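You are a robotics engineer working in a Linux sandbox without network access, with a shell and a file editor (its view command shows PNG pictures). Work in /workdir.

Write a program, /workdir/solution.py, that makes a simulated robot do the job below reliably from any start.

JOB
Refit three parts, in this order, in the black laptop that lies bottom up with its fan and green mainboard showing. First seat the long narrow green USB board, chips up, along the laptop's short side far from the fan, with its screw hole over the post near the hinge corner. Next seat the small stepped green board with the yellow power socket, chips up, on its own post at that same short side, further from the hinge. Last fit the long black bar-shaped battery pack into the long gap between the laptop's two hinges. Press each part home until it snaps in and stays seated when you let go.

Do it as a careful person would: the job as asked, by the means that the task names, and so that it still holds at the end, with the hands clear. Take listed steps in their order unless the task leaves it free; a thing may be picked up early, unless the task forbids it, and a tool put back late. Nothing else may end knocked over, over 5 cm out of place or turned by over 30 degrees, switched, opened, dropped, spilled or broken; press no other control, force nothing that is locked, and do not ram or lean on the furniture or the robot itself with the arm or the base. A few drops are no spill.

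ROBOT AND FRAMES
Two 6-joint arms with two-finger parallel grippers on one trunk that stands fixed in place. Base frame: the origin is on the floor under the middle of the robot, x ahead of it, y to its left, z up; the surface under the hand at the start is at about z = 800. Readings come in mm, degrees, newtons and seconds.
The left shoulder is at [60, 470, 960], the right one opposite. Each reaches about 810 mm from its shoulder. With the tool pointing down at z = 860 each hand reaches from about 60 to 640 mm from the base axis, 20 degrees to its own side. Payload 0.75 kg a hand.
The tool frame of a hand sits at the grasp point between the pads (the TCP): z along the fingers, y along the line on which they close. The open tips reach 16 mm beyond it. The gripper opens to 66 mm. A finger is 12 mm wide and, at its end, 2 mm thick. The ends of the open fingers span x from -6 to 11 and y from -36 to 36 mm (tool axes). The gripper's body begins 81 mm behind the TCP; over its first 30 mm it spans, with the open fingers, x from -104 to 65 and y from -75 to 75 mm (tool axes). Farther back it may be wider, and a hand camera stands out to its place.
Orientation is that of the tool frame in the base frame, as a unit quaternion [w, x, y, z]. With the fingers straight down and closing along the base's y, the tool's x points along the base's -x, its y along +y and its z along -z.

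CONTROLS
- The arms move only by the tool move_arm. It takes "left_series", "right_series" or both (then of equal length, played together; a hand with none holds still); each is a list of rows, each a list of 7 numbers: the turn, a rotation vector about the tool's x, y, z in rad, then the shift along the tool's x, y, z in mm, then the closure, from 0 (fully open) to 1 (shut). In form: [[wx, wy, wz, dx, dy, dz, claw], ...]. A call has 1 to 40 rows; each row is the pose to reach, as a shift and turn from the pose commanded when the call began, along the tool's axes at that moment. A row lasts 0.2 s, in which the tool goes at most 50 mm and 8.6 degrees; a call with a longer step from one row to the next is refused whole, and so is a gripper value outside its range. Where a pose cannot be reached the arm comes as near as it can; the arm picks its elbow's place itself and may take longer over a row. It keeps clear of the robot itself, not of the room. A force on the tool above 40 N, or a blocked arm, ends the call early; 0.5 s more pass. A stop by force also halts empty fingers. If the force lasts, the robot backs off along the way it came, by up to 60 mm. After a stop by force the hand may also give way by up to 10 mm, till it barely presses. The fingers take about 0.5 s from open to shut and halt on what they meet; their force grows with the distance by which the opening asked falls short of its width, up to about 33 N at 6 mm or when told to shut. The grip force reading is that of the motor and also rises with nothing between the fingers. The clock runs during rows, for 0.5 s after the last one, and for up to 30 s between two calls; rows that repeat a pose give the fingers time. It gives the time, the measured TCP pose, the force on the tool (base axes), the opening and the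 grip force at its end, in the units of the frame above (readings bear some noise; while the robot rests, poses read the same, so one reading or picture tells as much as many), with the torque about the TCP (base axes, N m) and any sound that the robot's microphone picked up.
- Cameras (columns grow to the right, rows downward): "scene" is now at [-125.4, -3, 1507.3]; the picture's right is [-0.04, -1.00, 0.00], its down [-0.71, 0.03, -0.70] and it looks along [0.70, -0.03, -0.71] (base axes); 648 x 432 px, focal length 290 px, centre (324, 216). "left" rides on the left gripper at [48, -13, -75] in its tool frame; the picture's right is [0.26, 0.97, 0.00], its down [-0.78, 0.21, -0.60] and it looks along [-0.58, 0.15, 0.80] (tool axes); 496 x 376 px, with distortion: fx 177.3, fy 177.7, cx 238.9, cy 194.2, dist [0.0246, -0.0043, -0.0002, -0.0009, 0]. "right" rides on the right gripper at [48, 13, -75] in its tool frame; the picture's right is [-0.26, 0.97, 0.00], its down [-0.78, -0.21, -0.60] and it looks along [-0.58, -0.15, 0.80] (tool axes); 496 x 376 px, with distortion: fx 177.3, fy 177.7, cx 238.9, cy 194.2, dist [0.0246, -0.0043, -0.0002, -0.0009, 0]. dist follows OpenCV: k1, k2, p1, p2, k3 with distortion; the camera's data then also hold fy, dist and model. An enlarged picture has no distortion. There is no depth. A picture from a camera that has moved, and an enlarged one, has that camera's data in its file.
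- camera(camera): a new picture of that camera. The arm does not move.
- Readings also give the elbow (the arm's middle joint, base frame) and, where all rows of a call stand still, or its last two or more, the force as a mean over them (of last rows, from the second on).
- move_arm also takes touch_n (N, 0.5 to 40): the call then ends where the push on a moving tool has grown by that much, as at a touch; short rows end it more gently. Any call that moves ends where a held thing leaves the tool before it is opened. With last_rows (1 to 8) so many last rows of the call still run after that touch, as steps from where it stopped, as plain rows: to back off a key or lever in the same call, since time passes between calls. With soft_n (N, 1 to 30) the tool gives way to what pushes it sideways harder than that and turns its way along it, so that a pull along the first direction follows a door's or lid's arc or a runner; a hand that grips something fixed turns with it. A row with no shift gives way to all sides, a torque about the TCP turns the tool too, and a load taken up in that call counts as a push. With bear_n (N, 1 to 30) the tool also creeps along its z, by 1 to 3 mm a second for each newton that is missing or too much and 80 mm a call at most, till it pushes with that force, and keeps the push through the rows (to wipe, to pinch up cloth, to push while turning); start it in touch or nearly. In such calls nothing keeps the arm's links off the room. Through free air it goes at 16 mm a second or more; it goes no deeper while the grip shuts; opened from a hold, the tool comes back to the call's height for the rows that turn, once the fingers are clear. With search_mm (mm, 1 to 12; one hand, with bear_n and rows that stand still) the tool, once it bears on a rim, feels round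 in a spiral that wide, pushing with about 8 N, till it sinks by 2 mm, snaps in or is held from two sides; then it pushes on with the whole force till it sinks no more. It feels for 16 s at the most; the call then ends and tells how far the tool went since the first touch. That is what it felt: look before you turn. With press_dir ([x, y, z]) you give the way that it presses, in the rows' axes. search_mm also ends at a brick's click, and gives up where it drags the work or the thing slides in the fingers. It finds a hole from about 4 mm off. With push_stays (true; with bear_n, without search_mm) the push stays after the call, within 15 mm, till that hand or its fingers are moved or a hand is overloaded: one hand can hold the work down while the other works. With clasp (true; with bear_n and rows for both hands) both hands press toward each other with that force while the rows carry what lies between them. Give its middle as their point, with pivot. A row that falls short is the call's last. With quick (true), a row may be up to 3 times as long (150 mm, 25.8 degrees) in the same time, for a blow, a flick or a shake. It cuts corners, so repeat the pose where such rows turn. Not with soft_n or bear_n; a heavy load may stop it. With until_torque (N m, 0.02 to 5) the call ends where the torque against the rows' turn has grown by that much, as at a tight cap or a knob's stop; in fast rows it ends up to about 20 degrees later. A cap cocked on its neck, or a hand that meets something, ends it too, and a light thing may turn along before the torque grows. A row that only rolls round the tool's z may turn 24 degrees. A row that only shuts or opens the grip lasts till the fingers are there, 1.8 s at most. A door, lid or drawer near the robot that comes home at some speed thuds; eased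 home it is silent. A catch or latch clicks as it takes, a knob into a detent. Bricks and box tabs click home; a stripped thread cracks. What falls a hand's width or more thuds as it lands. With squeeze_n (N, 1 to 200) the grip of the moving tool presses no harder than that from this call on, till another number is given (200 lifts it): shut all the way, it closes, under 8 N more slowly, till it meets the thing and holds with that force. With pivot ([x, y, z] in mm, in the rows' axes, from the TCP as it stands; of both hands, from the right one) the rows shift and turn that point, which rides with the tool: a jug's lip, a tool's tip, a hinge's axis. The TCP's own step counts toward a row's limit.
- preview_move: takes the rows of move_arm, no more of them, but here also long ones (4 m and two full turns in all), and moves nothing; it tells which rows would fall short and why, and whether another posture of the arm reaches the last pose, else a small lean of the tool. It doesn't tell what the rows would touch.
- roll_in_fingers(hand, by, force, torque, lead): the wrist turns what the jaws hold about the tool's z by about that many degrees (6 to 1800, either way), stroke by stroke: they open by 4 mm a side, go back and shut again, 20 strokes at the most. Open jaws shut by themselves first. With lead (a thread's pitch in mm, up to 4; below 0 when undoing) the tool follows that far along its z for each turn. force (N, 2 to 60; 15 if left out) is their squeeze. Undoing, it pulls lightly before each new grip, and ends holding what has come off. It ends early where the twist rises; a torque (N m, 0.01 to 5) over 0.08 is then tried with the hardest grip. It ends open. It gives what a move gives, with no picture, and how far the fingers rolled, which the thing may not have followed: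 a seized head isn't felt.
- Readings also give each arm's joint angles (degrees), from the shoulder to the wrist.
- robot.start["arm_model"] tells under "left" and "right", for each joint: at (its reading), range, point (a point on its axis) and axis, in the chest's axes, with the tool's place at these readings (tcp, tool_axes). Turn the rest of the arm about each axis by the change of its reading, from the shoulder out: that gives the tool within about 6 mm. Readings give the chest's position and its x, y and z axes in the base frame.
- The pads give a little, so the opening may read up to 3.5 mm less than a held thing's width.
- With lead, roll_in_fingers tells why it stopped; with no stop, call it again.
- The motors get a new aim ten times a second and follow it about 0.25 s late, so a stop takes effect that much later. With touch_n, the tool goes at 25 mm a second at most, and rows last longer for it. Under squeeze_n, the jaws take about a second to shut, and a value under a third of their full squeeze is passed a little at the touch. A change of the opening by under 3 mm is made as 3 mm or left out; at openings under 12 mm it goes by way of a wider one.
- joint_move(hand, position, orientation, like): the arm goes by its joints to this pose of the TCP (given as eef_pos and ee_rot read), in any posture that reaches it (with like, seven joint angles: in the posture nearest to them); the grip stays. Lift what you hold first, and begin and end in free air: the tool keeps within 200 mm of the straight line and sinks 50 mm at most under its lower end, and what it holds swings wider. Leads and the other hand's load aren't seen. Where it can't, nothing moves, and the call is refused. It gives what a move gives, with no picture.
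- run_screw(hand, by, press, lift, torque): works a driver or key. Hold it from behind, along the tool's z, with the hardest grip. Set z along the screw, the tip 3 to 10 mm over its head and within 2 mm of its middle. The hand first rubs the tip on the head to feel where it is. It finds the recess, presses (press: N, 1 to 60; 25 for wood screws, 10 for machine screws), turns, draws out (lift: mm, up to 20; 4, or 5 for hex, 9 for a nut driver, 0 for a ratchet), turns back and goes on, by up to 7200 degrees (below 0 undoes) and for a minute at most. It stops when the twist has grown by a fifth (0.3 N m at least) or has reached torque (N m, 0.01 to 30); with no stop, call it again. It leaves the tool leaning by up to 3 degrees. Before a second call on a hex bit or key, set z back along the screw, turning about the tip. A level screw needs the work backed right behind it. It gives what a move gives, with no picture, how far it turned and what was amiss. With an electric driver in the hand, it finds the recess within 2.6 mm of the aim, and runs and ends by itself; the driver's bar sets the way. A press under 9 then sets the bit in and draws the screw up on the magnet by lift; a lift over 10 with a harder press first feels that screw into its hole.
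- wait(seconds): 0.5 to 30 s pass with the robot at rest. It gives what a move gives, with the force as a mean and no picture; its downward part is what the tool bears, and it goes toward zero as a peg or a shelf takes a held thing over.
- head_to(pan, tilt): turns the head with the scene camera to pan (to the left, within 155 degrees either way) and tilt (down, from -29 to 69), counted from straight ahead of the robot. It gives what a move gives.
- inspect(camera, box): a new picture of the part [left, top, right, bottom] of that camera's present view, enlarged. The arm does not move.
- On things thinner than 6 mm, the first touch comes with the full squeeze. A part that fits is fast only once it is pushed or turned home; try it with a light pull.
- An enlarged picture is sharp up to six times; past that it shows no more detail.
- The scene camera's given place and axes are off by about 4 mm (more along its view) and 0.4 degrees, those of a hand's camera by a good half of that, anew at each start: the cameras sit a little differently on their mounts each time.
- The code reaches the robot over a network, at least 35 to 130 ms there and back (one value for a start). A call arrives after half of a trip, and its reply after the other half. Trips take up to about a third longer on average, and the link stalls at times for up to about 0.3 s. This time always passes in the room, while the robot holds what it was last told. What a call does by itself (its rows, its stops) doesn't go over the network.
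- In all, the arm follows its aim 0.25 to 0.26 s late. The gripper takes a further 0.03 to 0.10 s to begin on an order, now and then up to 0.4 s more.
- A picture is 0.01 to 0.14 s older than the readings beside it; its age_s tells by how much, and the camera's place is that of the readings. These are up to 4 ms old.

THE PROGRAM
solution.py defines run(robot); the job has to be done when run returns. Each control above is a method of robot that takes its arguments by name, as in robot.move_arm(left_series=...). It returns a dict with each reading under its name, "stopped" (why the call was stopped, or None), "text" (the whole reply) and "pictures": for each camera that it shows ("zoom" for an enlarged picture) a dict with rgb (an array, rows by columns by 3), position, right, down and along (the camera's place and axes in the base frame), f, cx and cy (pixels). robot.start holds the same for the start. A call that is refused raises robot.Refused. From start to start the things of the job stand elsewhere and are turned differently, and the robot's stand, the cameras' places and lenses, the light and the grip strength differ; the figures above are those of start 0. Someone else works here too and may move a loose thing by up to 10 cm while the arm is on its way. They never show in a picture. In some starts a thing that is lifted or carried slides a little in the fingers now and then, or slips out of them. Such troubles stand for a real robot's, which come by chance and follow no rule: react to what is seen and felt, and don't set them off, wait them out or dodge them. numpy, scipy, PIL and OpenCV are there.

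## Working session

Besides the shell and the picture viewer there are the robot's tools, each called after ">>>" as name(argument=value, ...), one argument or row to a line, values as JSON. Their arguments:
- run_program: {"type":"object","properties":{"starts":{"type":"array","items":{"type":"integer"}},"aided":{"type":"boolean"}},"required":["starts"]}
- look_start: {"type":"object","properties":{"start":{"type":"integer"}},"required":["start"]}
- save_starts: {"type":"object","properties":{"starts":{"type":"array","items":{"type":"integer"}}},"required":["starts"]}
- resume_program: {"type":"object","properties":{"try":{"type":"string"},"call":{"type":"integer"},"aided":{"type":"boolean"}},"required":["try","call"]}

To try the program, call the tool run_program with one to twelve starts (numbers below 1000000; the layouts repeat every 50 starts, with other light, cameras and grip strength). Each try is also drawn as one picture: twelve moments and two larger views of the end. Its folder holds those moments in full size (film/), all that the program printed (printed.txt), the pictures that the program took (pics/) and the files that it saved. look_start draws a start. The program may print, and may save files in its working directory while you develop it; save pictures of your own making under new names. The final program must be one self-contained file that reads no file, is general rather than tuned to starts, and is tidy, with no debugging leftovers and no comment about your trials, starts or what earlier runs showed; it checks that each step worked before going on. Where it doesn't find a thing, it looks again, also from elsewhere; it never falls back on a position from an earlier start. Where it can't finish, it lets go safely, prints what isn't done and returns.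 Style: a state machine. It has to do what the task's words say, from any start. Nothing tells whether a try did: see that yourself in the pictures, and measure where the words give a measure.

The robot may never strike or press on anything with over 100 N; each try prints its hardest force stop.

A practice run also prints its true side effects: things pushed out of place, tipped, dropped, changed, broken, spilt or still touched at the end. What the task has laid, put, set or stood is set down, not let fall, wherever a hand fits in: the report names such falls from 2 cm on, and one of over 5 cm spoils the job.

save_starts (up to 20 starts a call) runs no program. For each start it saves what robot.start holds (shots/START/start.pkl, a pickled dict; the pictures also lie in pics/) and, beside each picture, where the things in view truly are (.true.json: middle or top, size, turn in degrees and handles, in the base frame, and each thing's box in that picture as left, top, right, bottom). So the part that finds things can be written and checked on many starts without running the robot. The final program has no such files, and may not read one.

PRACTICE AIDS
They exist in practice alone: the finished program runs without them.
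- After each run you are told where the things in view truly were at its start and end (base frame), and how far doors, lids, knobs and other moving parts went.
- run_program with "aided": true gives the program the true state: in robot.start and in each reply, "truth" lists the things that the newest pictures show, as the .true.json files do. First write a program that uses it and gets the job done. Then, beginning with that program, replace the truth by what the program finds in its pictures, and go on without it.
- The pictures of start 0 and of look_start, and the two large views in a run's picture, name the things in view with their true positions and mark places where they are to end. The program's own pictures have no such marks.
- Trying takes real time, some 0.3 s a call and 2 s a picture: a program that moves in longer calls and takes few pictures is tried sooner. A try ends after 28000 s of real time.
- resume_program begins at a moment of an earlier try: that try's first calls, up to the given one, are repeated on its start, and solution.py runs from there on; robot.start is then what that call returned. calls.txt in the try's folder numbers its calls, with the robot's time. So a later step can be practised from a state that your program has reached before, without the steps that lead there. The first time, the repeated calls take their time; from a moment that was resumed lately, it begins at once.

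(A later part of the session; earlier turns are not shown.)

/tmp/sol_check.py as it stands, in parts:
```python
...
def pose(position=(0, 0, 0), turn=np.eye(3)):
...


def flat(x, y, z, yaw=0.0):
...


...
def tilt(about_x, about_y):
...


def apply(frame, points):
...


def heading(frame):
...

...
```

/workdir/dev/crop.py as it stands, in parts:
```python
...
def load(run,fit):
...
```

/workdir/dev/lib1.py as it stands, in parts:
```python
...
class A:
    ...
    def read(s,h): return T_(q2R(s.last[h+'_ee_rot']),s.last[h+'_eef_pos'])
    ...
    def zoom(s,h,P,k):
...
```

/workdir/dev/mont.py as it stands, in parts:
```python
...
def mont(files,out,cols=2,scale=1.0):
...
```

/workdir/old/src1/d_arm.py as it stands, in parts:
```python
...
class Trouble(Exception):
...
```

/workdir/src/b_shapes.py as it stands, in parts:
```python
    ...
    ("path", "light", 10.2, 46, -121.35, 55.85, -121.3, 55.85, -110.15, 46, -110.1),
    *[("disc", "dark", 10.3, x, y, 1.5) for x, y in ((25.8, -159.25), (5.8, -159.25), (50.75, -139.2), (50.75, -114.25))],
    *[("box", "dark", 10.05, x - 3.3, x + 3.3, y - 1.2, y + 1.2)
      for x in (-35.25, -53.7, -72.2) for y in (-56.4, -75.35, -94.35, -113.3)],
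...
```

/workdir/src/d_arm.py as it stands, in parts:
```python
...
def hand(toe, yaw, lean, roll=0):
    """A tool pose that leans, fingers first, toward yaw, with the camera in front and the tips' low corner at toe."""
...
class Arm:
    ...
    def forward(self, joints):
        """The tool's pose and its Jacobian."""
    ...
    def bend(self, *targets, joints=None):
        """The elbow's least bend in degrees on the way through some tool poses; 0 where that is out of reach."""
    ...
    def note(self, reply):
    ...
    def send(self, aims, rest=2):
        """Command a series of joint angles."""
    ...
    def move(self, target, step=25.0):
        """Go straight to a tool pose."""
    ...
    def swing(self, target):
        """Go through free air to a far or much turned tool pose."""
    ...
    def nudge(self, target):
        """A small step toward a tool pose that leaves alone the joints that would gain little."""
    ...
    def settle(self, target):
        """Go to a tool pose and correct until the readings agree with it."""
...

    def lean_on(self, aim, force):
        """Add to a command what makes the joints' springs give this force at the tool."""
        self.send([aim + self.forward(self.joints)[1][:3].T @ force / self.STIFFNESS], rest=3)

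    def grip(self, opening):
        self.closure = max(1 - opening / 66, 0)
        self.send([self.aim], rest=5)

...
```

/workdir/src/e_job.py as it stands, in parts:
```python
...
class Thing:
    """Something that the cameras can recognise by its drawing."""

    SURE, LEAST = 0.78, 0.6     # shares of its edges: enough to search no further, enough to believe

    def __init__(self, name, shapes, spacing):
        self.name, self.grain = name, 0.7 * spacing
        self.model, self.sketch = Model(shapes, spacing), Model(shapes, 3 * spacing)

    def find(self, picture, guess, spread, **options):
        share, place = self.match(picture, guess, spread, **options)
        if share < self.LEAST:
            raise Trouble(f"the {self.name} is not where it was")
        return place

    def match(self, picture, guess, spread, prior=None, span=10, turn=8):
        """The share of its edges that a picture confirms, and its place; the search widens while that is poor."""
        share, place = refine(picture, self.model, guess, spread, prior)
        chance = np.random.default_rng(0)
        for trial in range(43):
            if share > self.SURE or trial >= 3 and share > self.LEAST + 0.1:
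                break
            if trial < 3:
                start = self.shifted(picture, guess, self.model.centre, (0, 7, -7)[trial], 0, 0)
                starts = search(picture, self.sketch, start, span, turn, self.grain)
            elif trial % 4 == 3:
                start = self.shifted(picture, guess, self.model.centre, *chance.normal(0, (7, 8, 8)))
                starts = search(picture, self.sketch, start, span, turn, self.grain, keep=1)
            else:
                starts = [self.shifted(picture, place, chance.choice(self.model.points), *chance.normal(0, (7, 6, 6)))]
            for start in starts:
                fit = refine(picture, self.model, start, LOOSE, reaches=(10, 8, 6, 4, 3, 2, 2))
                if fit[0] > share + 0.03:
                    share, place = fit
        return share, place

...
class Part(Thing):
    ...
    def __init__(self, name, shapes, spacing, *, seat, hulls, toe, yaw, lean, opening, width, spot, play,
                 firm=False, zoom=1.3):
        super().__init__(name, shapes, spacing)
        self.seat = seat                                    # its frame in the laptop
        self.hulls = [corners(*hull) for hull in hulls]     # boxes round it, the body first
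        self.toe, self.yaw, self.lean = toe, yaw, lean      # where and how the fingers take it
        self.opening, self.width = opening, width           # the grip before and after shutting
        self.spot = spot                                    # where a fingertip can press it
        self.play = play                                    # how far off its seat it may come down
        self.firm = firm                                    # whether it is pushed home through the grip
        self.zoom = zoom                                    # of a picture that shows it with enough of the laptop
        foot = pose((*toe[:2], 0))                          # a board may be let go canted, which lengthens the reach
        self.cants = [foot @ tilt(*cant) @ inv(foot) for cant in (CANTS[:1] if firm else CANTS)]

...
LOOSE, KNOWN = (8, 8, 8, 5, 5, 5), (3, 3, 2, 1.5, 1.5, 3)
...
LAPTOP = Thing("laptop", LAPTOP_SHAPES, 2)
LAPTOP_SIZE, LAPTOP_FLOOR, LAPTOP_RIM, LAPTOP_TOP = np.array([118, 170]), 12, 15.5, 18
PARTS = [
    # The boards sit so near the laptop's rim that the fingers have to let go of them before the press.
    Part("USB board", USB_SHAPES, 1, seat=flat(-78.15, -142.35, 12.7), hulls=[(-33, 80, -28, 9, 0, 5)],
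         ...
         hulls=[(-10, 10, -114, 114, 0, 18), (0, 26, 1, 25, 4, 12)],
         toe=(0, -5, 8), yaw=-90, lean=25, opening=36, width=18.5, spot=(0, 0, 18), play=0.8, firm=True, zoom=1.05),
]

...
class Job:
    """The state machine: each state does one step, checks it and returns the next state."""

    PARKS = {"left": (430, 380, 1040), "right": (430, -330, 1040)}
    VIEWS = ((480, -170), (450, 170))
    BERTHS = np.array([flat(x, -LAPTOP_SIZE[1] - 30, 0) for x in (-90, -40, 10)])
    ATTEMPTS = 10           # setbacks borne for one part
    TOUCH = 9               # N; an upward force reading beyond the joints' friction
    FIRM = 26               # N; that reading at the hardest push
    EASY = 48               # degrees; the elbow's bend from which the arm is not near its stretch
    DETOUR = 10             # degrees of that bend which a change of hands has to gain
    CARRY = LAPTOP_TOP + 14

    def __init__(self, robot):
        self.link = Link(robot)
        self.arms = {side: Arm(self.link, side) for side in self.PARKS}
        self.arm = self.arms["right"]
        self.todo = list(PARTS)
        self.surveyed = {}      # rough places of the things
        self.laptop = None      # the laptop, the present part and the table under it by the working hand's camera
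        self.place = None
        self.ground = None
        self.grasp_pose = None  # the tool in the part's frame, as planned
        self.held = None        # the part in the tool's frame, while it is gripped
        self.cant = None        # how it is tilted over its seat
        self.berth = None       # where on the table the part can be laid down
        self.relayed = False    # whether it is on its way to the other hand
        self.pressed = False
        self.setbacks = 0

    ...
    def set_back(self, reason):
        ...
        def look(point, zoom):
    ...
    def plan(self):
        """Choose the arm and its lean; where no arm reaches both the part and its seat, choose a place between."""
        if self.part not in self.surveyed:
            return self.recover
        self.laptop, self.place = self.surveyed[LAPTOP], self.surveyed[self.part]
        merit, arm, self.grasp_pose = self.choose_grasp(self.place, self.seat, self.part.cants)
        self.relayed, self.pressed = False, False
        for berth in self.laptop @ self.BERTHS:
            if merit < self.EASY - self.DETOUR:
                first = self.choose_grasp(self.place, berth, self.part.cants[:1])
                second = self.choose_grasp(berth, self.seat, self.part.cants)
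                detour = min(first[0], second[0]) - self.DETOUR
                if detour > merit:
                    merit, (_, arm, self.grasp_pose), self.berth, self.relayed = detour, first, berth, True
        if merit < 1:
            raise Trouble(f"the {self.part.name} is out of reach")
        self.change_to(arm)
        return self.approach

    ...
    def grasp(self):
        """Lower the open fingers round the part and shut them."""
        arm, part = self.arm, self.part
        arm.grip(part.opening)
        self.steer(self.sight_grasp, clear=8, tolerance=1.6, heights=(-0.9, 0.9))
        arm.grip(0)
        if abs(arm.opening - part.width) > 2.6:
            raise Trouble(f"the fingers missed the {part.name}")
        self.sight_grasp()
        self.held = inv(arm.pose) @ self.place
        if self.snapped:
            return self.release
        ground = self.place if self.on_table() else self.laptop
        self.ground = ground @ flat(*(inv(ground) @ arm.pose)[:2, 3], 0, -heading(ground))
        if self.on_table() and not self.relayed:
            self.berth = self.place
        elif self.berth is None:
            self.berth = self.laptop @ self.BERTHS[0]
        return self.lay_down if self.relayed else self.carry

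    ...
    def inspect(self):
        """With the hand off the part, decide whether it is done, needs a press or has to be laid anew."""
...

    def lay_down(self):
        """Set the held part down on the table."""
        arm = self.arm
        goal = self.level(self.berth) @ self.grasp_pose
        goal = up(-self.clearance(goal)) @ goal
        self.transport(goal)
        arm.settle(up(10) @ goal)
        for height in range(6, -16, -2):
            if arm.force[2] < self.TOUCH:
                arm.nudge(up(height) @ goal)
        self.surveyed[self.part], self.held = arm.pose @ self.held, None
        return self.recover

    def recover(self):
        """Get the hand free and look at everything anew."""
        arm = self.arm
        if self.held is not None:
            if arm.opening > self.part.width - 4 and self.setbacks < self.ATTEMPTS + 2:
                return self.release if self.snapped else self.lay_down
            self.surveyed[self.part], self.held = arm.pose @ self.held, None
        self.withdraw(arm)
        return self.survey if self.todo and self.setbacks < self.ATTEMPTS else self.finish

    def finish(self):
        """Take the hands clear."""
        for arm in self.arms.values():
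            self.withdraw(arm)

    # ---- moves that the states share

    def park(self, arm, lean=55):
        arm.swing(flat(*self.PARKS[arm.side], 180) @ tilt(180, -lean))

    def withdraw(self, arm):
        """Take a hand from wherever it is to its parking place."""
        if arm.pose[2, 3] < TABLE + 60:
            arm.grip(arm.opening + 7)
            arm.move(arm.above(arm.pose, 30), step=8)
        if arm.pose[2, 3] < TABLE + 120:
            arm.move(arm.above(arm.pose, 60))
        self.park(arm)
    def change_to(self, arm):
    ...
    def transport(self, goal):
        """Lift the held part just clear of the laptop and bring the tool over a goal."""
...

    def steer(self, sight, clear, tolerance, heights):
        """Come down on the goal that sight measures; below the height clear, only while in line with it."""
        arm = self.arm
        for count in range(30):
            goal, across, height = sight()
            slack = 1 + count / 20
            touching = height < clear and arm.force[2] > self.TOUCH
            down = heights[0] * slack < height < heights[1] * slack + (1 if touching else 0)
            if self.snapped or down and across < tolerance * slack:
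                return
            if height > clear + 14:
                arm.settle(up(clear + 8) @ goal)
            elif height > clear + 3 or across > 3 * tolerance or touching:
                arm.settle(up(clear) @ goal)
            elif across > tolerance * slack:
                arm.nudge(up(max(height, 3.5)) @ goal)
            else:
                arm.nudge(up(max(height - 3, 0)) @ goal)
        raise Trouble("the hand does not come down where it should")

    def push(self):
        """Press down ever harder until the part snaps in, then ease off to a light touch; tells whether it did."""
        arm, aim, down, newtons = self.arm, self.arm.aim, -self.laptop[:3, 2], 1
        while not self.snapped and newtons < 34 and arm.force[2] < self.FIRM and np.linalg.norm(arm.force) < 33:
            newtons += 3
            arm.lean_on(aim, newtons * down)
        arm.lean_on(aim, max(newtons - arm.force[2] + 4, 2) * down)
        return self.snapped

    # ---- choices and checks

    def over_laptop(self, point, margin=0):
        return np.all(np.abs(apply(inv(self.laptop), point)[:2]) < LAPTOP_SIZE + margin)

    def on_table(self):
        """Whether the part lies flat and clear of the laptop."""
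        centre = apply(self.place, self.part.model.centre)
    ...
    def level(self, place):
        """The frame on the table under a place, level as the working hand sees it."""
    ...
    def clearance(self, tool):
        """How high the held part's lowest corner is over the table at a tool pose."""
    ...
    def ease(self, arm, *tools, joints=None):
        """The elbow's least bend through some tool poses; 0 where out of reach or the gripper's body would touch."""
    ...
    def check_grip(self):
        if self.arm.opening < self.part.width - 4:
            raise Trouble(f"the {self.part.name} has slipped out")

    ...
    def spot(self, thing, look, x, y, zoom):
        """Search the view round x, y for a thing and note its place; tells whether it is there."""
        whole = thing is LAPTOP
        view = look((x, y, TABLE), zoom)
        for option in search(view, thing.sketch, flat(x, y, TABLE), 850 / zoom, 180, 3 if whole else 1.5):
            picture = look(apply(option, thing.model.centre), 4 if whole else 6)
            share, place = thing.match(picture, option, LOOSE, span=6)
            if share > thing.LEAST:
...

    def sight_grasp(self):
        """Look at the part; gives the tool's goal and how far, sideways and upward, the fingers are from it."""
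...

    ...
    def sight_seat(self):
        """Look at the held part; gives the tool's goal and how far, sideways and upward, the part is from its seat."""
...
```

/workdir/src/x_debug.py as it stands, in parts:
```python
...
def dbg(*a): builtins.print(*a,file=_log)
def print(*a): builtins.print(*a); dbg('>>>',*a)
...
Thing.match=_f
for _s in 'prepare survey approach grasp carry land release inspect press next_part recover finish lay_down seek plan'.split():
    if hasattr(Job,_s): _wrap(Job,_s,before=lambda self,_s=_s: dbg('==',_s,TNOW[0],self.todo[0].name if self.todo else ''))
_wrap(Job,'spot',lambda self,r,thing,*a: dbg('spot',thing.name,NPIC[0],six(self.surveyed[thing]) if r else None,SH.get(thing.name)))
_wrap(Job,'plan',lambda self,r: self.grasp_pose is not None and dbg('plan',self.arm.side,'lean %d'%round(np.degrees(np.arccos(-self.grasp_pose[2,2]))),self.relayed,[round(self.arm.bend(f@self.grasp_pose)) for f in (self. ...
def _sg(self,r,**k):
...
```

```bash
cd /workdir; python3 - <<'E'
p='src/e_job.py'; s=open(p).read()
def rep(a,b,n=1):
    global s
    assert s.count(a)==n,(a,s.count(a)); s=s.replace(a,b)
rep('''    SURE, LEAST = 0.78, 0.6     # shares of its edges: enough to search no further, enough to believe

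    def __init__(self, name, shapes, spacing):
        self.name, self.grain = name, 0.7 * spacing
''','''    # Shares of its edges: enough to search no further, to know it anywhere, to know it where it is expected.
    SURE, CLEAR, LEAST = 0.78, 0.68, 0.6

    def __init__(self, name, shapes, spacing, lies=()):
        self.name, self.grain = name, 0.7 * spacing
        self.lies = (np.eye(4), *lies)      # the ways in which it may rest on a table
''')
rep("trial >= 3 and share > self.LEAST + 0.1:","trial >= 3 and share > self.CLEAR:")
rep('''                 firm=False, zoom=1.3):
        super().__init__(name, shapes, spacing)''','''                 firm=False, zoom=1.3, lies=()):
        super().__init__(name, shapes, spacing, lies)''')
rep('''         toe=(0, -5, 8), yaw=-90, lean=25, opening=36, width=18.5, spot=(0, 0, 18), play=0.8, firm=True, zoom=1.05),''',
'''         toe=(0, -5, 8), yaw=-90, lean=25, opening=36, width=18.5, spot=(0, 0, 18), play=0.8,
         firm=True, zoom=1.05, lies=[ON_SIDE]),''')
rep('''PARTS = [
''','''ON_SIDE, PLUG = pose((9, 0, 10)) @ tilt(0, -90), (26, 13, 8)       # the battery lying with its plug up; the plug's end
PARTS = [
''')
rep('''        self.cant = None        # how''','''        self.span = None        # the fingers' opening in that grip
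        self.cant = None        # how''')
rep('''        self.laptop, self.place = self.surveyed[LAPTOP], self.surveyed[self.part]
''','''        self.laptop, self.place = self.surveyed[LAPTOP], self.surveyed[self.part]
        if self.place[2, 2] < 0.5:
            return self.roll_back
''')
rep('''        self.held = inv(arm.pose) @ self.place
        if self.snapped:''','''        self.held, self.span = inv(arm.pose) @ self.place, arm.opening
        if self.snapped:''')
a=s.index("    def lay_down(self):"); b=s.index("    def finish(self):")
s=s[:a]+'''    def lay_down(self):
        """Set the held part down on the table."""
        self.set_down(self.level(self.berth) @ self.grasp_pose)
        return self.recover

    def topple(self):
        """Stand a board that has rolled on to its socket in the fingers on the table, and tip it back chips up."""
        arm, pivot, berth = self.arm, pose(self.part.toe), self.level(self.berth)
        self.held, self.span = self.held @ pivot @ tilt(90, 0) @ inv(pivot), arm.opening
        self.set_down(berth @ tilt(-20, 0) @ self.grasp_pose)
        arm.grip(30)
        arm.move(pose(25 * berth[:3, 1] + (0, 0, 3)) @ arm.pose, step=5)
        return self.recover

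    def roll_back(self):
        """Roll a battery that lies on its side upright again, by sweeping the shut fingers against its plug."""
        part = self.part

        def tool(ahead, height):
            plug = flat(*apply(self.place, PLUG), heading(self.place @ inv(ON_SIDE)))
            return plug @ hand((ahead, 0, height), part.yaw, part.lean)

        arm = max(self.arms.values(), key=lambda arm: arm.bend(tool(-70, 50), tool(30, -8)))
        self.change_to(arm)
        self.set_back(f"the {part.name} lies on its side")
        arm.swing(tool(-70, 50))
        arm.grip(0)
        picture = arm.look(apply(self.place, part.model.centre), 2.2)
        self.place = part.find(picture, self.place, LOOSE, span=45, turn=15)
        arm.settle(tool(-22, -8))
        arm.move(tool(25, -8), step=4)
        return self.recover

    def recover(self):
        """Get the hand free and look at everything anew."""
        arm = self.arm
        if self.held is not None:
            arm.grip(0)
            if arm.opening > 2 and self.setbacks < self.ATTEMPTS + 2:
                if self.snapped:
                    return self.release
                return self.lay_down if arm.opening > self.span - 3 else self.topple
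            self.surveyed[self.part], self.held = arm.pose @ self.held, None
        self.withdraw(arm)
        return self.survey if self.todo and self.setbacks < self.ATTEMPTS else self.finish

'''+s[b:]
rep('''    def steer(self, sight,''','''    def set_down(self, tool):
        """Lower the held part, under a tool pose, until it touches the table."""
        arm, goal = self.arm, up(-self.clearance(tool)) @ tool
        self.transport(goal)
        arm.settle(up(10) @ goal)
        for height in range(6, -16, -2):
            if arm.force[2] < self.TOUCH:
                arm.nudge(up(height) @ goal)
        self.surveyed[self.part], self.held = arm.pose @ self.held, None

    def steer(self, sight,''')
a=s.index("    def push(self):"); b=s.index("    # ---- choices and checks")
s=s[:a]+'''    def push(self):
        """Press down ever harder until the part snaps in, then ease off to a light touch; tells whether it did."""
        arm, down = self.arm, -self.laptop[:3, 2]
        start = arm.joints
        for newtons in range(4, 29, 3):
            if self.snapped or np.linalg.norm(arm.force) > 33:
                break
            arm.lean_on(start, newtons * down)
        arm.lean_on(arm.joints, down)
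        return self.snapped

'''+s[b:]
rep('''    FIRM = 26               # N; that reading at the hardest push
''','')
rep('''        if self.arm.opening < self.part.width - 4:
            raise Trouble(f"the {self.part.name} has slipped out")''','''        if self.arm.opening < self.span - 3:
            raise Trouble(f"the {self.part.name} has slipped in the fingers")''')
a=s.index("            share, place = thing.match(picture, option, LOOSE, span=6)"); b=s.index("    def sight_grasp(")
s=s[:a]+'''            for lie in thing.lies:
                rested = pose(-apply(lie, middle)) @ lie
                share, place = thing.match(picture, option @ pose(middle) @ rested, LOOSE, span=6)
                if share > thing.CLEAR:
                    eye, centre = picture.camera[:3, 3], apply(place, middle)
                    height = TABLE + apply(lie, middle)[2] + (0 if whole else LAPTOP_FLOOR * self.over_laptop(centre))
                    centre = eye + (centre - eye) * (height - eye[2]) / (centre - eye)[2]
                    self.surveyed[thing] = flat(*centre, heading(place @ inv(lie))) @ rested
                    return True
        return False

'''+s[b:]
rep("        whole = thing is LAPTOP\n","        whole, middle = thing is LAPTOP, thing.model.centre\n")
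rep("picture = look(apply(option, thing.model.centre), 4 if whole else 6)","picture = look(apply(option, middle), 4 if whole else 6)")
open(p,'w').write(s)

p='src/d_arm.py'; s=open(p).read()
a=s.index("    def lean_on("); b=s.index("    def grip(")
s=s[:a]+'''    def lean_on(self, joints, force):
        """Make the joints' springs, at these angles, give a force at the tool over and above their friction."""
        wind = self.forward(joints)[1][:3].T @ force / self.STIFFNESS
        way = np.tanh(10 * wind / np.abs(wind).max())
        self.send([joints + self.band[:, 0] + way * self.band[:, 1] + wind], rest=3)

'''+s[b:]
open(p,'w').write(s)
p='src/b_shapes.py'; s=open(p).read()
rep('''    *[("disc", "dark", 10.3, x, y, 1.5) for x, y in ((25.8, -159.25), (5.8, -159.25), (50.75, -139.2), (50.75, -114.25))],''','''    *[("disc", "dark", 10.3, x, y, 1.5)
      for x, y in ((25.8, -159.25), (5.8, -159.25), (50.75, -139.2), (50.75, -114.25))],''')
open(p,'w').write(s)
p='src/x_debug.py'; s=open(p).read()
rep("lay_down seek plan'","lay_down seek plan topple roll_back'")
rep("lambda self,r: self.grasp_pose is not None and dbg('plan'","lambda self,r: r.__name__=='approach' and dbg('plan'")
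open(p,'w').write(s)
E
cat > src/x_resume.py <<'E'

def run(robot):
    first=pickle.load(open('/workdir/shots/%d/start.pkl'%START,'rb'))
    now=robot.start
    class R:
        Refused=robot.Refused; start=first
        def __getattr__(self,n): return getattr(robot,n)
    job=Job(R())
    r=robot.wait(seconds=0.5)
    for arm in job.arms.values():
        arm.note(r); arm.aim=arm.joints.copy(); arm.closure=1.0 if arm.opening<21 else 1-arm.opening/66
    state=setup(job)
    job.prepare=state
    job.run()
E
ls shots; ./lg 036 52 | grep "^cal\|^spot" | head -8; ./lg 029 10 | grep -n "^cal\|DROP\|^==\|^spot" | sed -n '1,6p;24,50p'
```

```text
0
1
10
11
12
13
14
15
16
17
18
19
2
3
4
5
6
7
8
9
cal left True 0.93 [0.2 2.69 1.05 0.02 -0 -0.07]
cal right True 0.94 [2.51 0.14 -4.46 0.01 -0.01 -0]
spot laptop 4 [525.68 132.62 800 0 0 -3.07] 0.96
spot usb 6 [438.11 -136.54 800 0 0 -0.17] 0.90
spot jack 8 [596.71 -128.28 800 0 0 -0.04] 0.90
spot bat 12 None 0.34*50
spot bat 14 [328.62 152.25 800 0 0 -0.44] 0.88
spot laptop 48 [524.11 133.03 800 0 0 -3.08] 0.90
1:== prepare 0 jack
2:cal left True 0.94 [2.63 2.29 1.18 -0.1 0 0.18]
3:cal right True 0.94 [-2.18 -1.57 3.14 -0 -0 0.02]
4:== survey 7.1 jack
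5:spot laptop 4 [503.11 133.62 800 0 0 14.96] 0.95
6:spot jack 6 [578.2 -76.68 800 0 0 -0.06] 0.87
63:DROP [1 -1 19 -0]
65:== recover 115.6 jack
66:== survey 127.8 jack
67:spot laptop 42 [503.26 133.76 800 0 0 15.03] 0.91
68:spot jack 44 [577.02 7.33 812 0 0 19.31] 0.89
69:spot bat 46 [311.67 202.51 800 0 0 -0.42] 0.88
70:== plan 129.0 jack
72:== approach 129.0 jack
74:== inspect 143.0 jack
77:== press 145.1 jack
85:== inspect 162.8 jack
87:== next_part 164.8 jack
88:== plan 166.4 bat
90:== approach 175.0 bat
93:== grasp 184.1 bat
101:== carry 197.6 bat
106:DROP [1 -10 19 -2]
108:== recover 208.5 bat
109:== survey 219.7 bat
110:spot laptop 61 [503.33 131.74 800 0 0 15.03] 0.92
112:spot bat 63 [360.31 84 800 0 0 12.27] 0.61*50
113:== plan 220.8 bat
115:== approach 220.8 bat
118:== recover 233.6 bat
119:== survey 241.8 bat
120:spot laptop 66 [504.05 135.84 800 0 0 15.03] 0.92
122:spot bat 68 [361.32 87.71 800 0 0 10.52] 0.62*50
```

>>> save_starts(
  starts=[52,10],
)

```text
shots/52: start.pkl, pics/000_scene.true.json, pics/000_right.true.json, pics/000_left.true.json
shots/10: start.pkl, pics/000_scene.true.json, pics/000_right.true.json, pics/000_left.true.json
```

```bash
cd /workdir; cat > /tmp/s52.py <<'E'
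START=52
def setup(job):
    job.todo=PARTS[1:]; part=job.part; arm=job.arm
    job.arms['left'].eye=pose((-.2,-2.69,-1.05))@job.arms['left'].eye; arm.eye=pose((-2.51,-.14,4.46))@arm.eye
    job.surveyed[LAPTOP]=flat(525.68,132.62,800,-3.07)
    job.laptop=job.surveyed[LAPTOP]@pose((2.7,-11,-7.3),rot(np.radians([-1.49,1.43,-.85])))
    job.place=flat(596.71,-128.28,800)@pose((.71,-13.36,-4.28),rot(np.radians([-1.78,.89,-1.17])))
    job.ground=job.place@flat(-40,-13,0,-heading(job.place)); job.berth=job.place
    job.grasp_pose=hand(part.toe,0,35); job.held=inv(job.grasp_pose); job.span=19.6
    return job.recover
_n=Job.next_part
def next_part(self): _n(self); self.todo.clear(); return self.finish
Job.next_part=next_part
_g=Arm.grip
def grip(self,o):
    if o==30 and self.opening<10:
        self.look(apply(self.pose,TOE),2); _g(self,o); self.look(apply(self.pose,TOE),2)
    else: _g(self,o)
Arm.grip=grip
E
./mk src/x_debug.py src/x_resume.py /tmp/s52.py; awk 'length>120{print FILENAME": "FNR}' src/[a-e]_*.py; grep -n " 20[6-9]\.[0-9] s\| 219\.[0-9] s" runs/029_start10/calls.txt
```

```text
159:159 206.5 s move_arm
160:160 208.5 s move_arm
164:164 219.7 s move_arm
```

>>> resume_program(
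  try="036_start52",
  call=114,
)

```text
start 52: the program ran to its end; ended at 252 s after 79 calls; force stops 0; side effects: none; picture: runs/039_start52/film.png
truly, at the start (base frame, mm): opened laptop middle [523.0, 130.0, 814.0], turned -93.0 degrees; usb board middle [460.0, -149.0, 803.0], turned -90.0 degrees; nylon spudger middle [607.0, 669.0, 802.0], turned -89.0 degrees; laptop battery pack middle [333.0, 150.0, 809.0], turned -90.0 degrees; dust brush middle [635.0, 675.0, 808.0], turned -86.0 degrees; left top drawer middle [470.0, 651.0, 635.0], slid to 0.0 (shut 0.0, open 360.0); power jack board middle [578.0, -142.0, 803.0], turned -90.0 degrees; microfibre cloth middle [649.0, 872.0, 803.0], its own corners [[571.0, 948.0, 803.0], [574.0, 800.0, 803.0], [722.0, 800.0, 803.0], [719.0, 947.0, 803.0]], 100% lying open; laptop lid middle [532.0, 129.0, 803.0], turned to -0.0 degrees (shut 0.0, open 135.0)
truly, at the end (base frame, mm): opened laptop middle [523.0, 130.0, 814.0], turned -93.0 degrees; cooling fan middle [496.0, 243.0, 814.0], turned to 0.0 degrees (shut 0.0, open 360.0); clock battery middle [584.0, 290.0, 819.0], turned -93.0 degrees; laptop battery pack middle [333.0, 150.0, 809.0], turned -90.0 degrees; wireless card middle [662.0, -298.0, 801.0], turned -78.0 degrees; laptop lid middle [531.0, 129.0, 803.0], turned to -0.0 degrees (shut 0.0, open 135.0); usb board middle [460.0, -19.0, 815.0], turned -92.0 degrees; black aerial plug middle [528.0, 83.0, 811.0], turned -69.0 degrees; power jack board middle [538.0, -25.0, 814.0], turned -91.0 degrees; grey aerial plug middle [536.0, 79.0, 811.0], turned -62.0 degrees; nylon spudger middle [607.0, 669.0, 802.0], turned -89.0 degrees; dust brush middle [635.0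, 675.0, 808.0], turned -86.0 degrees; black aerial lead middle [518.0, 31.0, 811.0]; grey aerial lead middle [523.0, 28.0, 811.0]; red tester screwdriver middle [800.0, -388.0, 811.0], turned -123.0 degrees
truly, parts that move: left top drawer slides from 0 (shut) to 360 (open) mm: 0 at the start, 0 to 0 on the way, 0 at the end; laptop lid turns from 0 (shut) to 135 (open) degrees: -0 at the start, -0 to -0 on the way, -0 at the end; cooling fan turns from 0 (shut) to 360 (open) degrees: 0 at the start, 0 to 0 on the way, 0 at the end; right top drawer slides from 0 (shut) to 340 (open) mm: 0 at the start, 0 to 0 on the way, 0 at the end
lay_down: the right arm was stopped: stopped in row 8 (right hand): the held thing left the tool; the commanded pose is now the measured one
All three parts are seated.
```

```bash
cd /workdir; ./lg 039 52 "" | head -60; ls runs/039_start52/pics | grep png | head -5; python3 dev/mont.py 4 0.9 $(ls runs/039_start52/pics/*zoom.png | head -2) runs/039_start52/film/0[1-6]*.png
```

```text
== recover 0 jack
== lay_down 134.3 jack
 !! 138.5 move_arm ['stopped in row 8 (right hand): the held thing left the tool; the commanded pose is now the measured one'] None stopped in row 8 (
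>>> lay_down: the right arm was stopped: stopped in row 8 (right hand): the held thing left the tool; the commanded pose is now the measured one
== recover 138.5 jack
== survey 153.3 jack
spot laptop 2 [524.12 133.04 800 0 0 -3.08] 0.91
spot jack 4 [588.79 -94.95 800 0 0 -32.42] 0.87
 search bat 6 0.28>0.31 50 off [-2.49 0.33 -1.17 1.9 1.34 -3.39] 0.5s
 search bat 6 0.26>0.33 50 off [-3.72 -6.33 -0.36 -1.11 1.26 -8.57] 0.4s
 search bat 7 0.34>0.38 50 off [0.49 1.49 -8.41 3.83 -16.88 -9.07] 0.5s
 search bat 7 0.20>0.31 50 off [8.08 -6.03 7.36 -6.99 -0.14 3.05] 0.5s
 search bat 8 0.30>0.49 50 off [-20.09 0.12 12.06 6.55 26.38 9.73] 0.5s
 search bat 8 0.40>0.59 50 off [2.51 -2.6 -6.67 5.38 -24.97 -9.29] 0.5s
spot bat 8 None 0.59*50
spot bat 10 [327.23 152.66 800 0 0 -0.35] 0.90
== plan 154.6 jack
plan right lean 35 False [48, 60]
== approach 154.6 jack
 search jack 11 0.11>0.85 4 off [6.91 -10.11 -2.93 -2.99 2.46 -0.41] 0.1s
grasp_pose [6 -35 -2] bend 46
== grasp 183.8 jack
12 g 0.82 [-12.6 1.1 53.7] [3.2 2.1 1] F [3.8 4.3 0.23] 30.3
13 g 0.84 [-1.4 -1.8 17.4] [-0 -0.1 -0.2] F [-4.7 -4.49 4.15] 30.3
14 g 0.84 [-0.6 -0.2 9.3] [-0 -0.3 -0.2] F [-14.97 -16.22 3.45] 30.3
15 g 0.84 [-0.2 -0.4 9] [-0.2 -0.3 -0.2] F [8.11 8.38 1.2] 30.3
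16 g 0.85 [-0.9 -1.6 4.3] [-0.3 -0.6 -0.1] F [4.84 5.52 3.69] 30.3
17 g 0.84 [-0 -0.7 1] [0 -0.4 -0.4] F [2.63 3.16 5.11] 30.3
18 g 0.83 [-0.3 0.3 -2.6] [-0.2 -0 -0.5] F [-0.26 0.54 4.25] 19.7
== carry 197.2 jack
cant [0 0] bend 54 now [47 59 46 -35 69 -88]
== land 201.5 jack
 search laptop 19 0.21>0.86 4 off [4.44 -11.32 -7.85 -1.49 1.31 -0.71] 0.1s
cant [0 0] bend 59 now [52 52 55 -30 54 -111]
19 s 0.78 0.86*4 [-5 10.3 22.7] [0 0.8 0.7] toe [-32.4 -13.5 0.4] F [17.85 22.72 -5.26] 19.7
20 s 0.73*10 0.83 [-0.9 -0.5 10.8] [0.6 0.3 0.4] toe [-32.5 -13.6 0.8] F [16.74 21.97 -5.58] 19.7
21 s 0.77*10 0.81 [-1.1 -1.2 4.1] [-0.2 0.1 0.1] toe [-32.5 -13.5 0.7] F [-4.75 -6.62 3.95] 19.7
22 s 0.75*10 0.83 [0.6 0.3 10.5] [1.1 -0.5 0.1] toe [-32.5 -13.7 1] F [6.18 8.76 -6.62] 19.7
23 s 0.79 0.80 [-0.3 -0.6 2.9] [-0.1 0 0.6] toe [-32.5 -13.6 0.8] F [-5.34 -5.37 3.29] 19.7
== release 207.9 jack
== inspect 213.1 jack
25 s 0.83 0.83 [0.3 0.2 1.4] [-0.4 -2.3 2.9] toe [-31.2 -14.6 33.4] F [-1.98 -2.56 0] 39.8
== press 215.5 jack
tip 20 lean 35 bend 62
27 s 0.81 0.85 [0.3 0.4 0.9] [-0.6 -2.4 2.8] toe [-23.3 -10.8 20] F [-1.61 -3.71 -2.53] 39.8
 push 4 F [3.29 3.21 9.29] [538.5 -33.7 812.4]
 !! 233.0 move_arm ['heard: snap'] snap None
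 push 7 F [0.76 -0.16 11.51] [538.3 -33.8 811.9]
 push 1 F [-2.45 -2.97 6.29] [538.2 -33.6 812]
== inspect 236.7 jack
29 s 0.79 0.84 [0 0 -0.1] [-0.7 -0.5 2.3] toe [-21 -10 34.3] F [2.16 2.49 0.68] 40.0
== next_part 239.6 jack
== finish 241.8 
>>> All three parts are seated.
150_scene.png
151_zoom.png
152_zoom.png
153_zoom.png
154_zoom.png
```

View /workdir/pics/m.png

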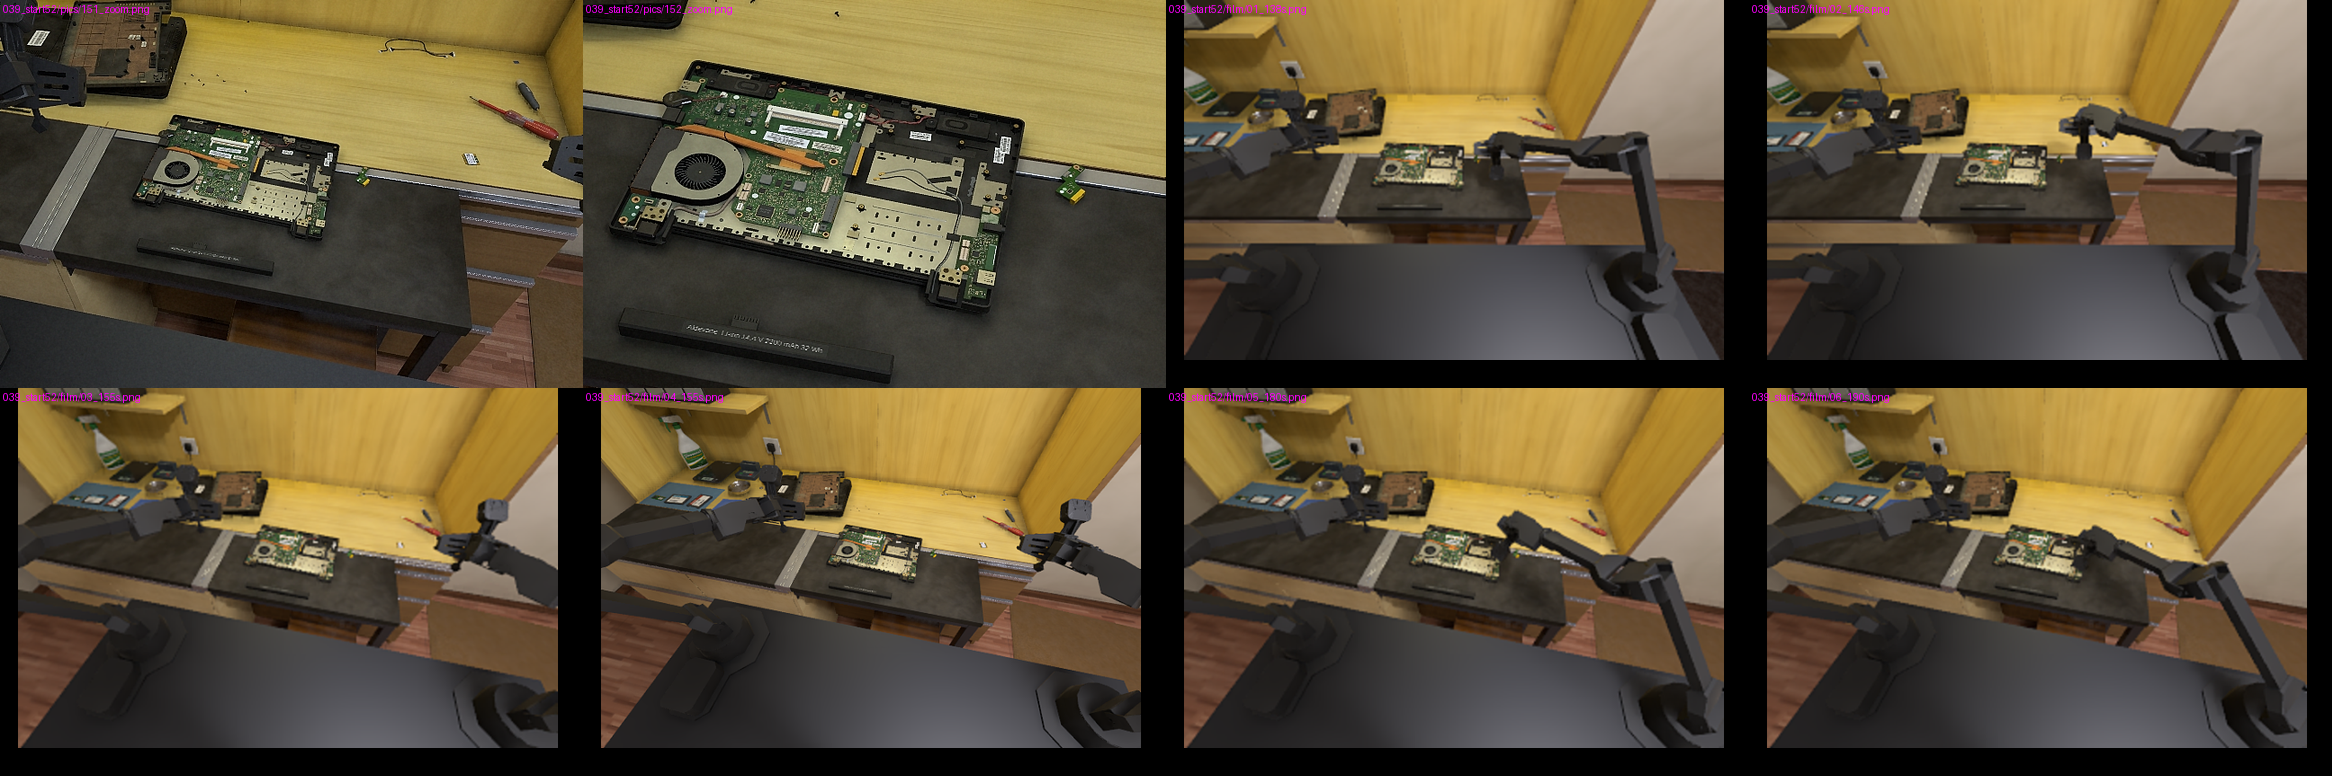

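```bash
cd /workdir; cp solution.py /tmp/keep.py; cat > solution.py <<'E'
import numpy as np
def run(robot):
    def show(tag,r): print(tag,r['t'],r['right_eef_pos'],r.get('right_mean force',r['right_wrist_force']),r['right_grip_width'],r['right_grip_force'],r.get('heard'),r.get('stopped'))
    show('start',robot.start)
    robot.inspect(camera='right',box=[150,120,350,270])
    show('wait',robot.wait(seconds=0.5))
    robot.inspect(camera='right',box=[150,120,350,270])
    show('grip',robot.move_arm(right_series=[[0,0,0,0,0,0,1.0]]*6))
    robot.inspect(camera='right',box=[150,120,350,270])
E
```

```text
(no output)
```

>>> resume_program(
  try="036_start52",
  call=114,
)

```text
start 52: the program ran to its end; ended at 135 s after 5 calls; force stops 0; side effects: jack board is still touched; jack board does not stay where it was left; picture: runs/040_start52/film.png
truly, at the start (base frame, mm): opened laptop middle [523.0, 130.0, 814.0], turned -93.0 degrees; usb board middle [460.0, -149.0, 803.0], turned -90.0 degrees; nylon spudger middle [607.0, 669.0, 802.0], turned -89.0 degrees; laptop battery pack middle [333.0, 150.0, 809.0], turned -90.0 degrees; dust brush middle [635.0, 675.0, 808.0], turned -86.0 degrees; left top drawer middle [470.0, 651.0, 635.0], slid to 0.0 (shut 0.0, open 360.0); power jack board middle [578.0, -142.0, 803.0], turned -90.0 degrees; microfibre cloth middle [649.0, 872.0, 803.0], its own corners [[571.0, 948.0, 803.0], [574.0, 800.0, 803.0], [722.0, 800.0, 803.0], [719.0, 947.0, 803.0]], 100% lying open; laptop lid middle [532.0, 129.0, 803.0], turned to -0.0 degrees (shut 0.0, open 135.0)
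truly, at the end (base frame, mm): opened laptop middle [523.0, 130.0, 814.0], turned -93.0 degrees; power jack board middle [538.0, -25.0, 821.0], turned -92.0 degrees; grey aerial lead middle [523.0, 28.0, 811.0]; black aerial lead middle [518.0, 31.0, 811.0]; usb board middle [460.0, -18.0, 815.0], turned -92.0 degrees; grey aerial plug middle [536.0, 80.0, 811.0], turned -62.0 degrees; black aerial plug middle [528.0, 83.0, 811.0], turned -69.0 degrees; laptop lid middle [532.0, 129.0, 803.0], turned to -0.0 degrees (shut 0.0, open 135.0); laptop battery pack middle [333.0, 150.0, 809.0], turned -90.0 degrees; cooling fan middle [496.0, 243.0, 814.0], turned to 0.0 degrees (shut 0.0, open 360.0); clock battery middle [584.0, 291.0, 819.0], turned -93.0 degrees; wireless card middle [662.0, -298.0, 801.0], turned -78.0 degrees; nylon spudger middle [607.0, 669.0, 802.0], turned -89.0 degrees; dust brush middle [635.0, 675.0, 808.0], turned -86.0 degrees
truly, parts that move: left top drawer slides from 0 (shut) to 360 (open) mm: 0 at the start, 0 to 0 on the way, 0 at the end; laptop lid turns from 0 (shut) to 135 (open) degrees: -0 at the start, -0 to -0 on the way, -0 at the end; cooling fan turns from 0 (shut) to 360 (open) degrees: 0 at the start, 0 to 0 on the way, 0 at the end
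start 131.4 [519.6, -34.9, 831.6] [-8.77, -11.76, 3.43] 19.6 24.2 None None
wait 132.7 [519.6, -34.9, 831.4] [-9.43, -12.34, 3.47] 19.6 23.7 None None
grip 134.7 [519.6, -34.8, 831.2] [-8.6, -11.29, 3.24] 19.6 23.9 None None
```

```bash
cd /workdir; sed -i "s/    return job.recover/    arm.grip(0); dbg('opening',arm.opening); arm.look(apply(arm.pose,TOE),2)\n    return job.recover if arm.opening<10 else None/" /tmp/s52.py; ./mk src/x_debug.py src/x_resume.py /tmp/s52.py
```

```text
(no output)
```

>>> resume_program(
  try="036_start52",
  call=115,
)

```text
start 52: the program ran to its end; ended at 137 s after 3 calls; force stops 0; side effects: jack board is still touched; picture: runs/041_start52/film.png
truly, at the start (base frame, mm): opened laptop middle [523.0, 130.0, 814.0], turned -93.0 degrees; usb board middle [460.0, -149.0, 803.0], turned -90.0 degrees; nylon spudger middle [607.0, 669.0, 802.0], turned -89.0 degrees; laptop battery pack middle [333.0, 150.0, 809.0], turned -90.0 degrees; dust brush middle [635.0, 675.0, 808.0], turned -86.0 degrees; left top drawer middle [470.0, 651.0, 635.0], slid to 0.0 (shut 0.0, open 360.0); power jack board middle [578.0, -142.0, 803.0], turned -90.0 degrees; microfibre cloth middle [649.0, 872.0, 803.0], its own corners [[571.0, 948.0, 803.0], [574.0, 800.0, 803.0], [722.0, 800.0, 803.0], [719.0, 947.0, 803.0]], 100% lying open; laptop lid middle [532.0, 129.0, 803.0], turned to -0.0 degrees (shut 0.0, open 135.0)
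truly, at the end (base frame, mm): opened laptop middle [523.0, 130.0, 814.0], turned -93.0 degrees; power jack board middle [538.0, -26.0, 822.0], turned -93.0 degrees; grey aerial lead middle [523.0, 28.0, 811.0]; black aerial lead middle [518.0, 31.0, 811.0]; usb board middle [460.0, -18.0, 815.0], turned -92.0 degrees; grey aerial plug middle [536.0, 80.0, 811.0], turned -62.0 degrees; black aerial plug middle [528.0, 83.0, 811.0], turned -69.0 degrees; laptop lid middle [532.0, 129.0, 803.0], turned to -0.0 degrees (shut 0.0, open 135.0); laptop battery pack middle [333.0, 150.0, 809.0], turned -90.0 degrees; cooling fan middle [496.0, 243.0, 814.0], turned to 0.0 degrees (shut 0.0, open 360.0); clock battery middle [584.0, 291.0, 819.0], turned -93.0 degrees; wireless card middle [662.0, -298.0, 801.0], turned -78.0 degrees; nylon spudger middle [607.0, 669.0, 802.0], turned -89.0 degrees; dust brush middle [635.0, 675.0, 808.0], turned -86.0 degrees
truly, parts that move: left top drawer slides from 0 (shut) to 360 (open) mm: 0 at the start, 0 to 0 on the way, 0 at the end; laptop lid turns from 0 (shut) to 135 (open) degrees: -0 at the start, -0 to -0 on the way, -0 at the end; cooling fan turns from 0 (shut) to 360 (open) degrees: 0 at the start, 0 to 0 on the way, 0 at the end
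Not done: power socket board, battery pack
```

```bash
cd /workdir; python3 - <<'E'
p='src/e_job.py'; s=open(p).read()
a=s.index("    def topple(self):"); b=s.index("    def roll_back(self):")
s=s[:a]+'''    def topple(self):
        """Stand a board that has rolled on to its socket in the fingers on the table, and tip it back chips up."""
        arm, part, pivot = self.arm, self.part, pose(self.part.toe)
        self.held, self.span = self.held @ pivot @ tilt(90, 0) @ inv(pivot), arm.opening
        tools = [up(10) @ self.level(berth) @ hand(part.toe, part.yaw, 30, roll)
                 for roll in (-30, -22) for berth in (self.berth, *self.laptop @ self.BERTHS)]
        self.set_down(max(tools, key=lambda tool: min(self.ease(arm, tool, joints=arm.joints), self.EASY)))
        arm.grip(24)
        arm.move(pose(15 * self.berth[:3, 1] + (0, 0, 6)) @ arm.pose, step=4)
        return self.recover

'''+s[b:]
open(p,'w').write(s)
E
cat > src/x_edge.py <<'E'
PARTS[:]=PARTS[1:2]
_land=Job.land; _n=[]
def snap(self): self.arm.look(apply(self.arm.pose,TOE),2.5); 
def land(self):
    if _n: return _land(self)
    _n.append(1); arm=self.arm
    self.cant=None; self.sight_seat()
    for z in (25,17,14,14):
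        arm.settle(self.laptop@flat(40,-159.5,z)@inv(self.held)); self.sight_seat()
    snap(self); arm.grip(30); snap(self)
    arm.settle(pose(-2*self.laptop[:3,1])@arm.pose); arm.grip(0); snap(self)
    dbg('EDGE opening',arm.opening)
    return self.topple
Job.land=land
_g=Arm.grip
def grip(self,o):
    if o==24 and self.opening<10:
        self.look(apply(self.pose,TOE),2.5); _g(self,o); self.look(apply(self.pose,TOE),2.5)
    else: _g(self,o)
Arm.grip=grip
Job.check_grip=lambda self: None
Job.ATTEMPTS=1
E
./mk src/x_debug.py src/x_edge.py
```

```text
(no output)
```

>>> run_program(
  starts=[0],
)

```text
start 0: the program ran to its end; ended at 130 s after 98 calls; force stops 0; side effects: none; picture: runs/042_start0/film.png
truly, at the start (base frame, mm): opened laptop middle [495.0, 77.0, 814.0], turned -91.0 degrees; usb board middle [460.0, -199.0, 803.0], turned -90.0 degrees; laptop battery pack middle [333.0, 100.0, 809.0], turned -90.0 degrees; power jack board middle [578.0, -192.0, 803.0], turned -90.0 degrees; cooling fan middle [464.0, 189.0, 814.0], turned to -0.0 degrees (shut 0.0, open 360.0); laptop lid middle [504.0, 77.0, 803.0], turned to -0.0 degrees (shut 0.0, open 135.0); wireless card middle [662.0, -348.0, 801.0], turned -78.0 degrees; clock battery middle [550.0, 240.0, 819.0], turned -91.0 degrees
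truly, at the end (base frame, mm): opened laptop middle [495.0, 77.0, 814.0], turned -91.0 degrees; usb board middle [460.0, -199.0, 803.0], turned -90.0 degrees; clock battery middle [550.0, 240.0, 819.0], turned -91.0 degrees; cooling fan middle [464.0, 189.0, 814.0], turned to 0.0 degrees (shut 0.0, open 360.0); wireless card middle [662.0, -348.0, 801.0], turned -78.0 degrees; power jack board middle [520.0, -102.0, 811.0], turned -103.0 degrees; nylon spudger middle [607.0, 619.0, 802.0], turned -89.0 degrees; laptop battery pack middle [333.0, 100.0, 809.0], turned -90.0 degrees; laptop lid middle [504.0, 77.0, 803.0], turned to -0.0 degrees (shut 0.0, open 135.0); dust brush middle [635.0, 625.0, 808.0], turned -86.0 degrees; grey aerial lead middle [498.0, -25.0, 811.0]; black aerial lead middle [493.0, -22.0, 811.0]; red tester screwdriver middle [800.0, -438.0, 811.0], turned -123.0 degrees; old laptop middle [831.0, 479.0, 823.0], turned -85.0 degrees; left top drawer middle [470.0, 601.0, 635.0], slid to 0.0 (shut 0.0, open 360.0)
truly, parts that move: cooling fan turns from 0 (shut) to 360 (open) degrees: -0 at the start, -0 to -0 on the way, 0 at the end; laptop lid turns from 0 (shut) to 135 (open) degrees: -0 at the start, -0 to -0 on the way, -0 at the end; right top drawer slides from 0 (shut) to 340 (open) mm: 0 at the start, 0 to 0 on the way, 0 at the end; left top drawer slides from 0 (shut) to 360 (open) mm: 0 at the start, 0 to 0 on the way, 0 at the end
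the power socket board has to be laid anew
Not done: power socket board
```

```bash
cd /workdir; ./lg 042 0 "== carry" | head -40; python3 - <<'E'
import glob,os
fs=sorted(glob.glob('runs/042_start0/pics/*zoom.png')); print(len(fs))
os.system('python3 dev/mont.py 3 1 '+' '.join(f for i,f in enumerate(fs) if 21<=i<=29))
E
```

```text
== carry 38.0 jack
cant [0 0] bend 77 now [36 38 90 -43 30 -109]
 search laptop 15 0.32>0.94 4 off [-5.36 -0.01 1.93 0.87 0.77 0.1] 0.1s
cant [0 0] bend 79 now [51 40 77 -39 46 -104]
15 s 0.87 0.94*4 [6.7 0.3 27.1] [-0.6 -0.5 -0.2] toe [-31.8 -13.8 1.2] F [-12.89 -17.05 2.03] 19.3
16 s 0.86 0.96 [-0.8 -15.8 14.7] [0.3 0.7 0.1] toe [-31.8 -13.8 1.1] F [1.86 3.53 -2.04] 19.3
17 s 0.87 0.95 [-0.8 -14.8 6.5] [0.4 -0.1 0.3] toe [-31.7 -13.7 0.8] F [2.43 4.37 -0.68] 19.3
18 s 0.87 0.95 [-1.1 -15.9 3.9] [-0.1 0.1 -0] toe [-31.7 -13.7 0.8] F [6.59 6.99 -7.62] 19.3
19 s 0.87 0.95 [-1.1 -15.8 3.9] [0 0.1 -0] toe [-31.7 -13.7 0.8] F [6.59 6.99 -7.62] 19.3
EDGE opening 0.0
== topple 60.6 jack
== recover 89.8 jack
== survey 102.3 jack
spot laptop 26 [497.47 77.78 800 0 0 -1.26] 0.94
 search jack 28 0.29>0.86 22 off [-4.53 1.93 12.56 31.62 -0.45 3.35] 0.3s
spot jack 28 [549.17 -98.91 800 0 0 -14.08] 0.86*22
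== plan 103.4 jack
plan right lean 35 False [73, 77]
== approach 103.4 jack
 search jack 29 0.20>0.78 23 off [-13.24 0.5 10.85 27.18 1.32 -0.12] 0.8s
== inspect 116.8 jack
 search laptop 30 0.26>0.92 4 off [-6.34 0.67 2.18 0.92 0.84 0.23] 0.1s
 search jack 31 0.48>0.88 4 off [-0.25 0.9 0.9 6.82 -0.12 0.69] 0.1s
31 s 0.88*4 0.92*4 [5.7 -24.5 -3] [33.2 -3.8 -11.9] toe [-19.1 15.1 47.9] F [-3.52 -5.17 -0.87] 40.0
>>> the jack has to be laid anew
== finish 119.6 jack
>>> Not done: jack
end 129.8
31
```

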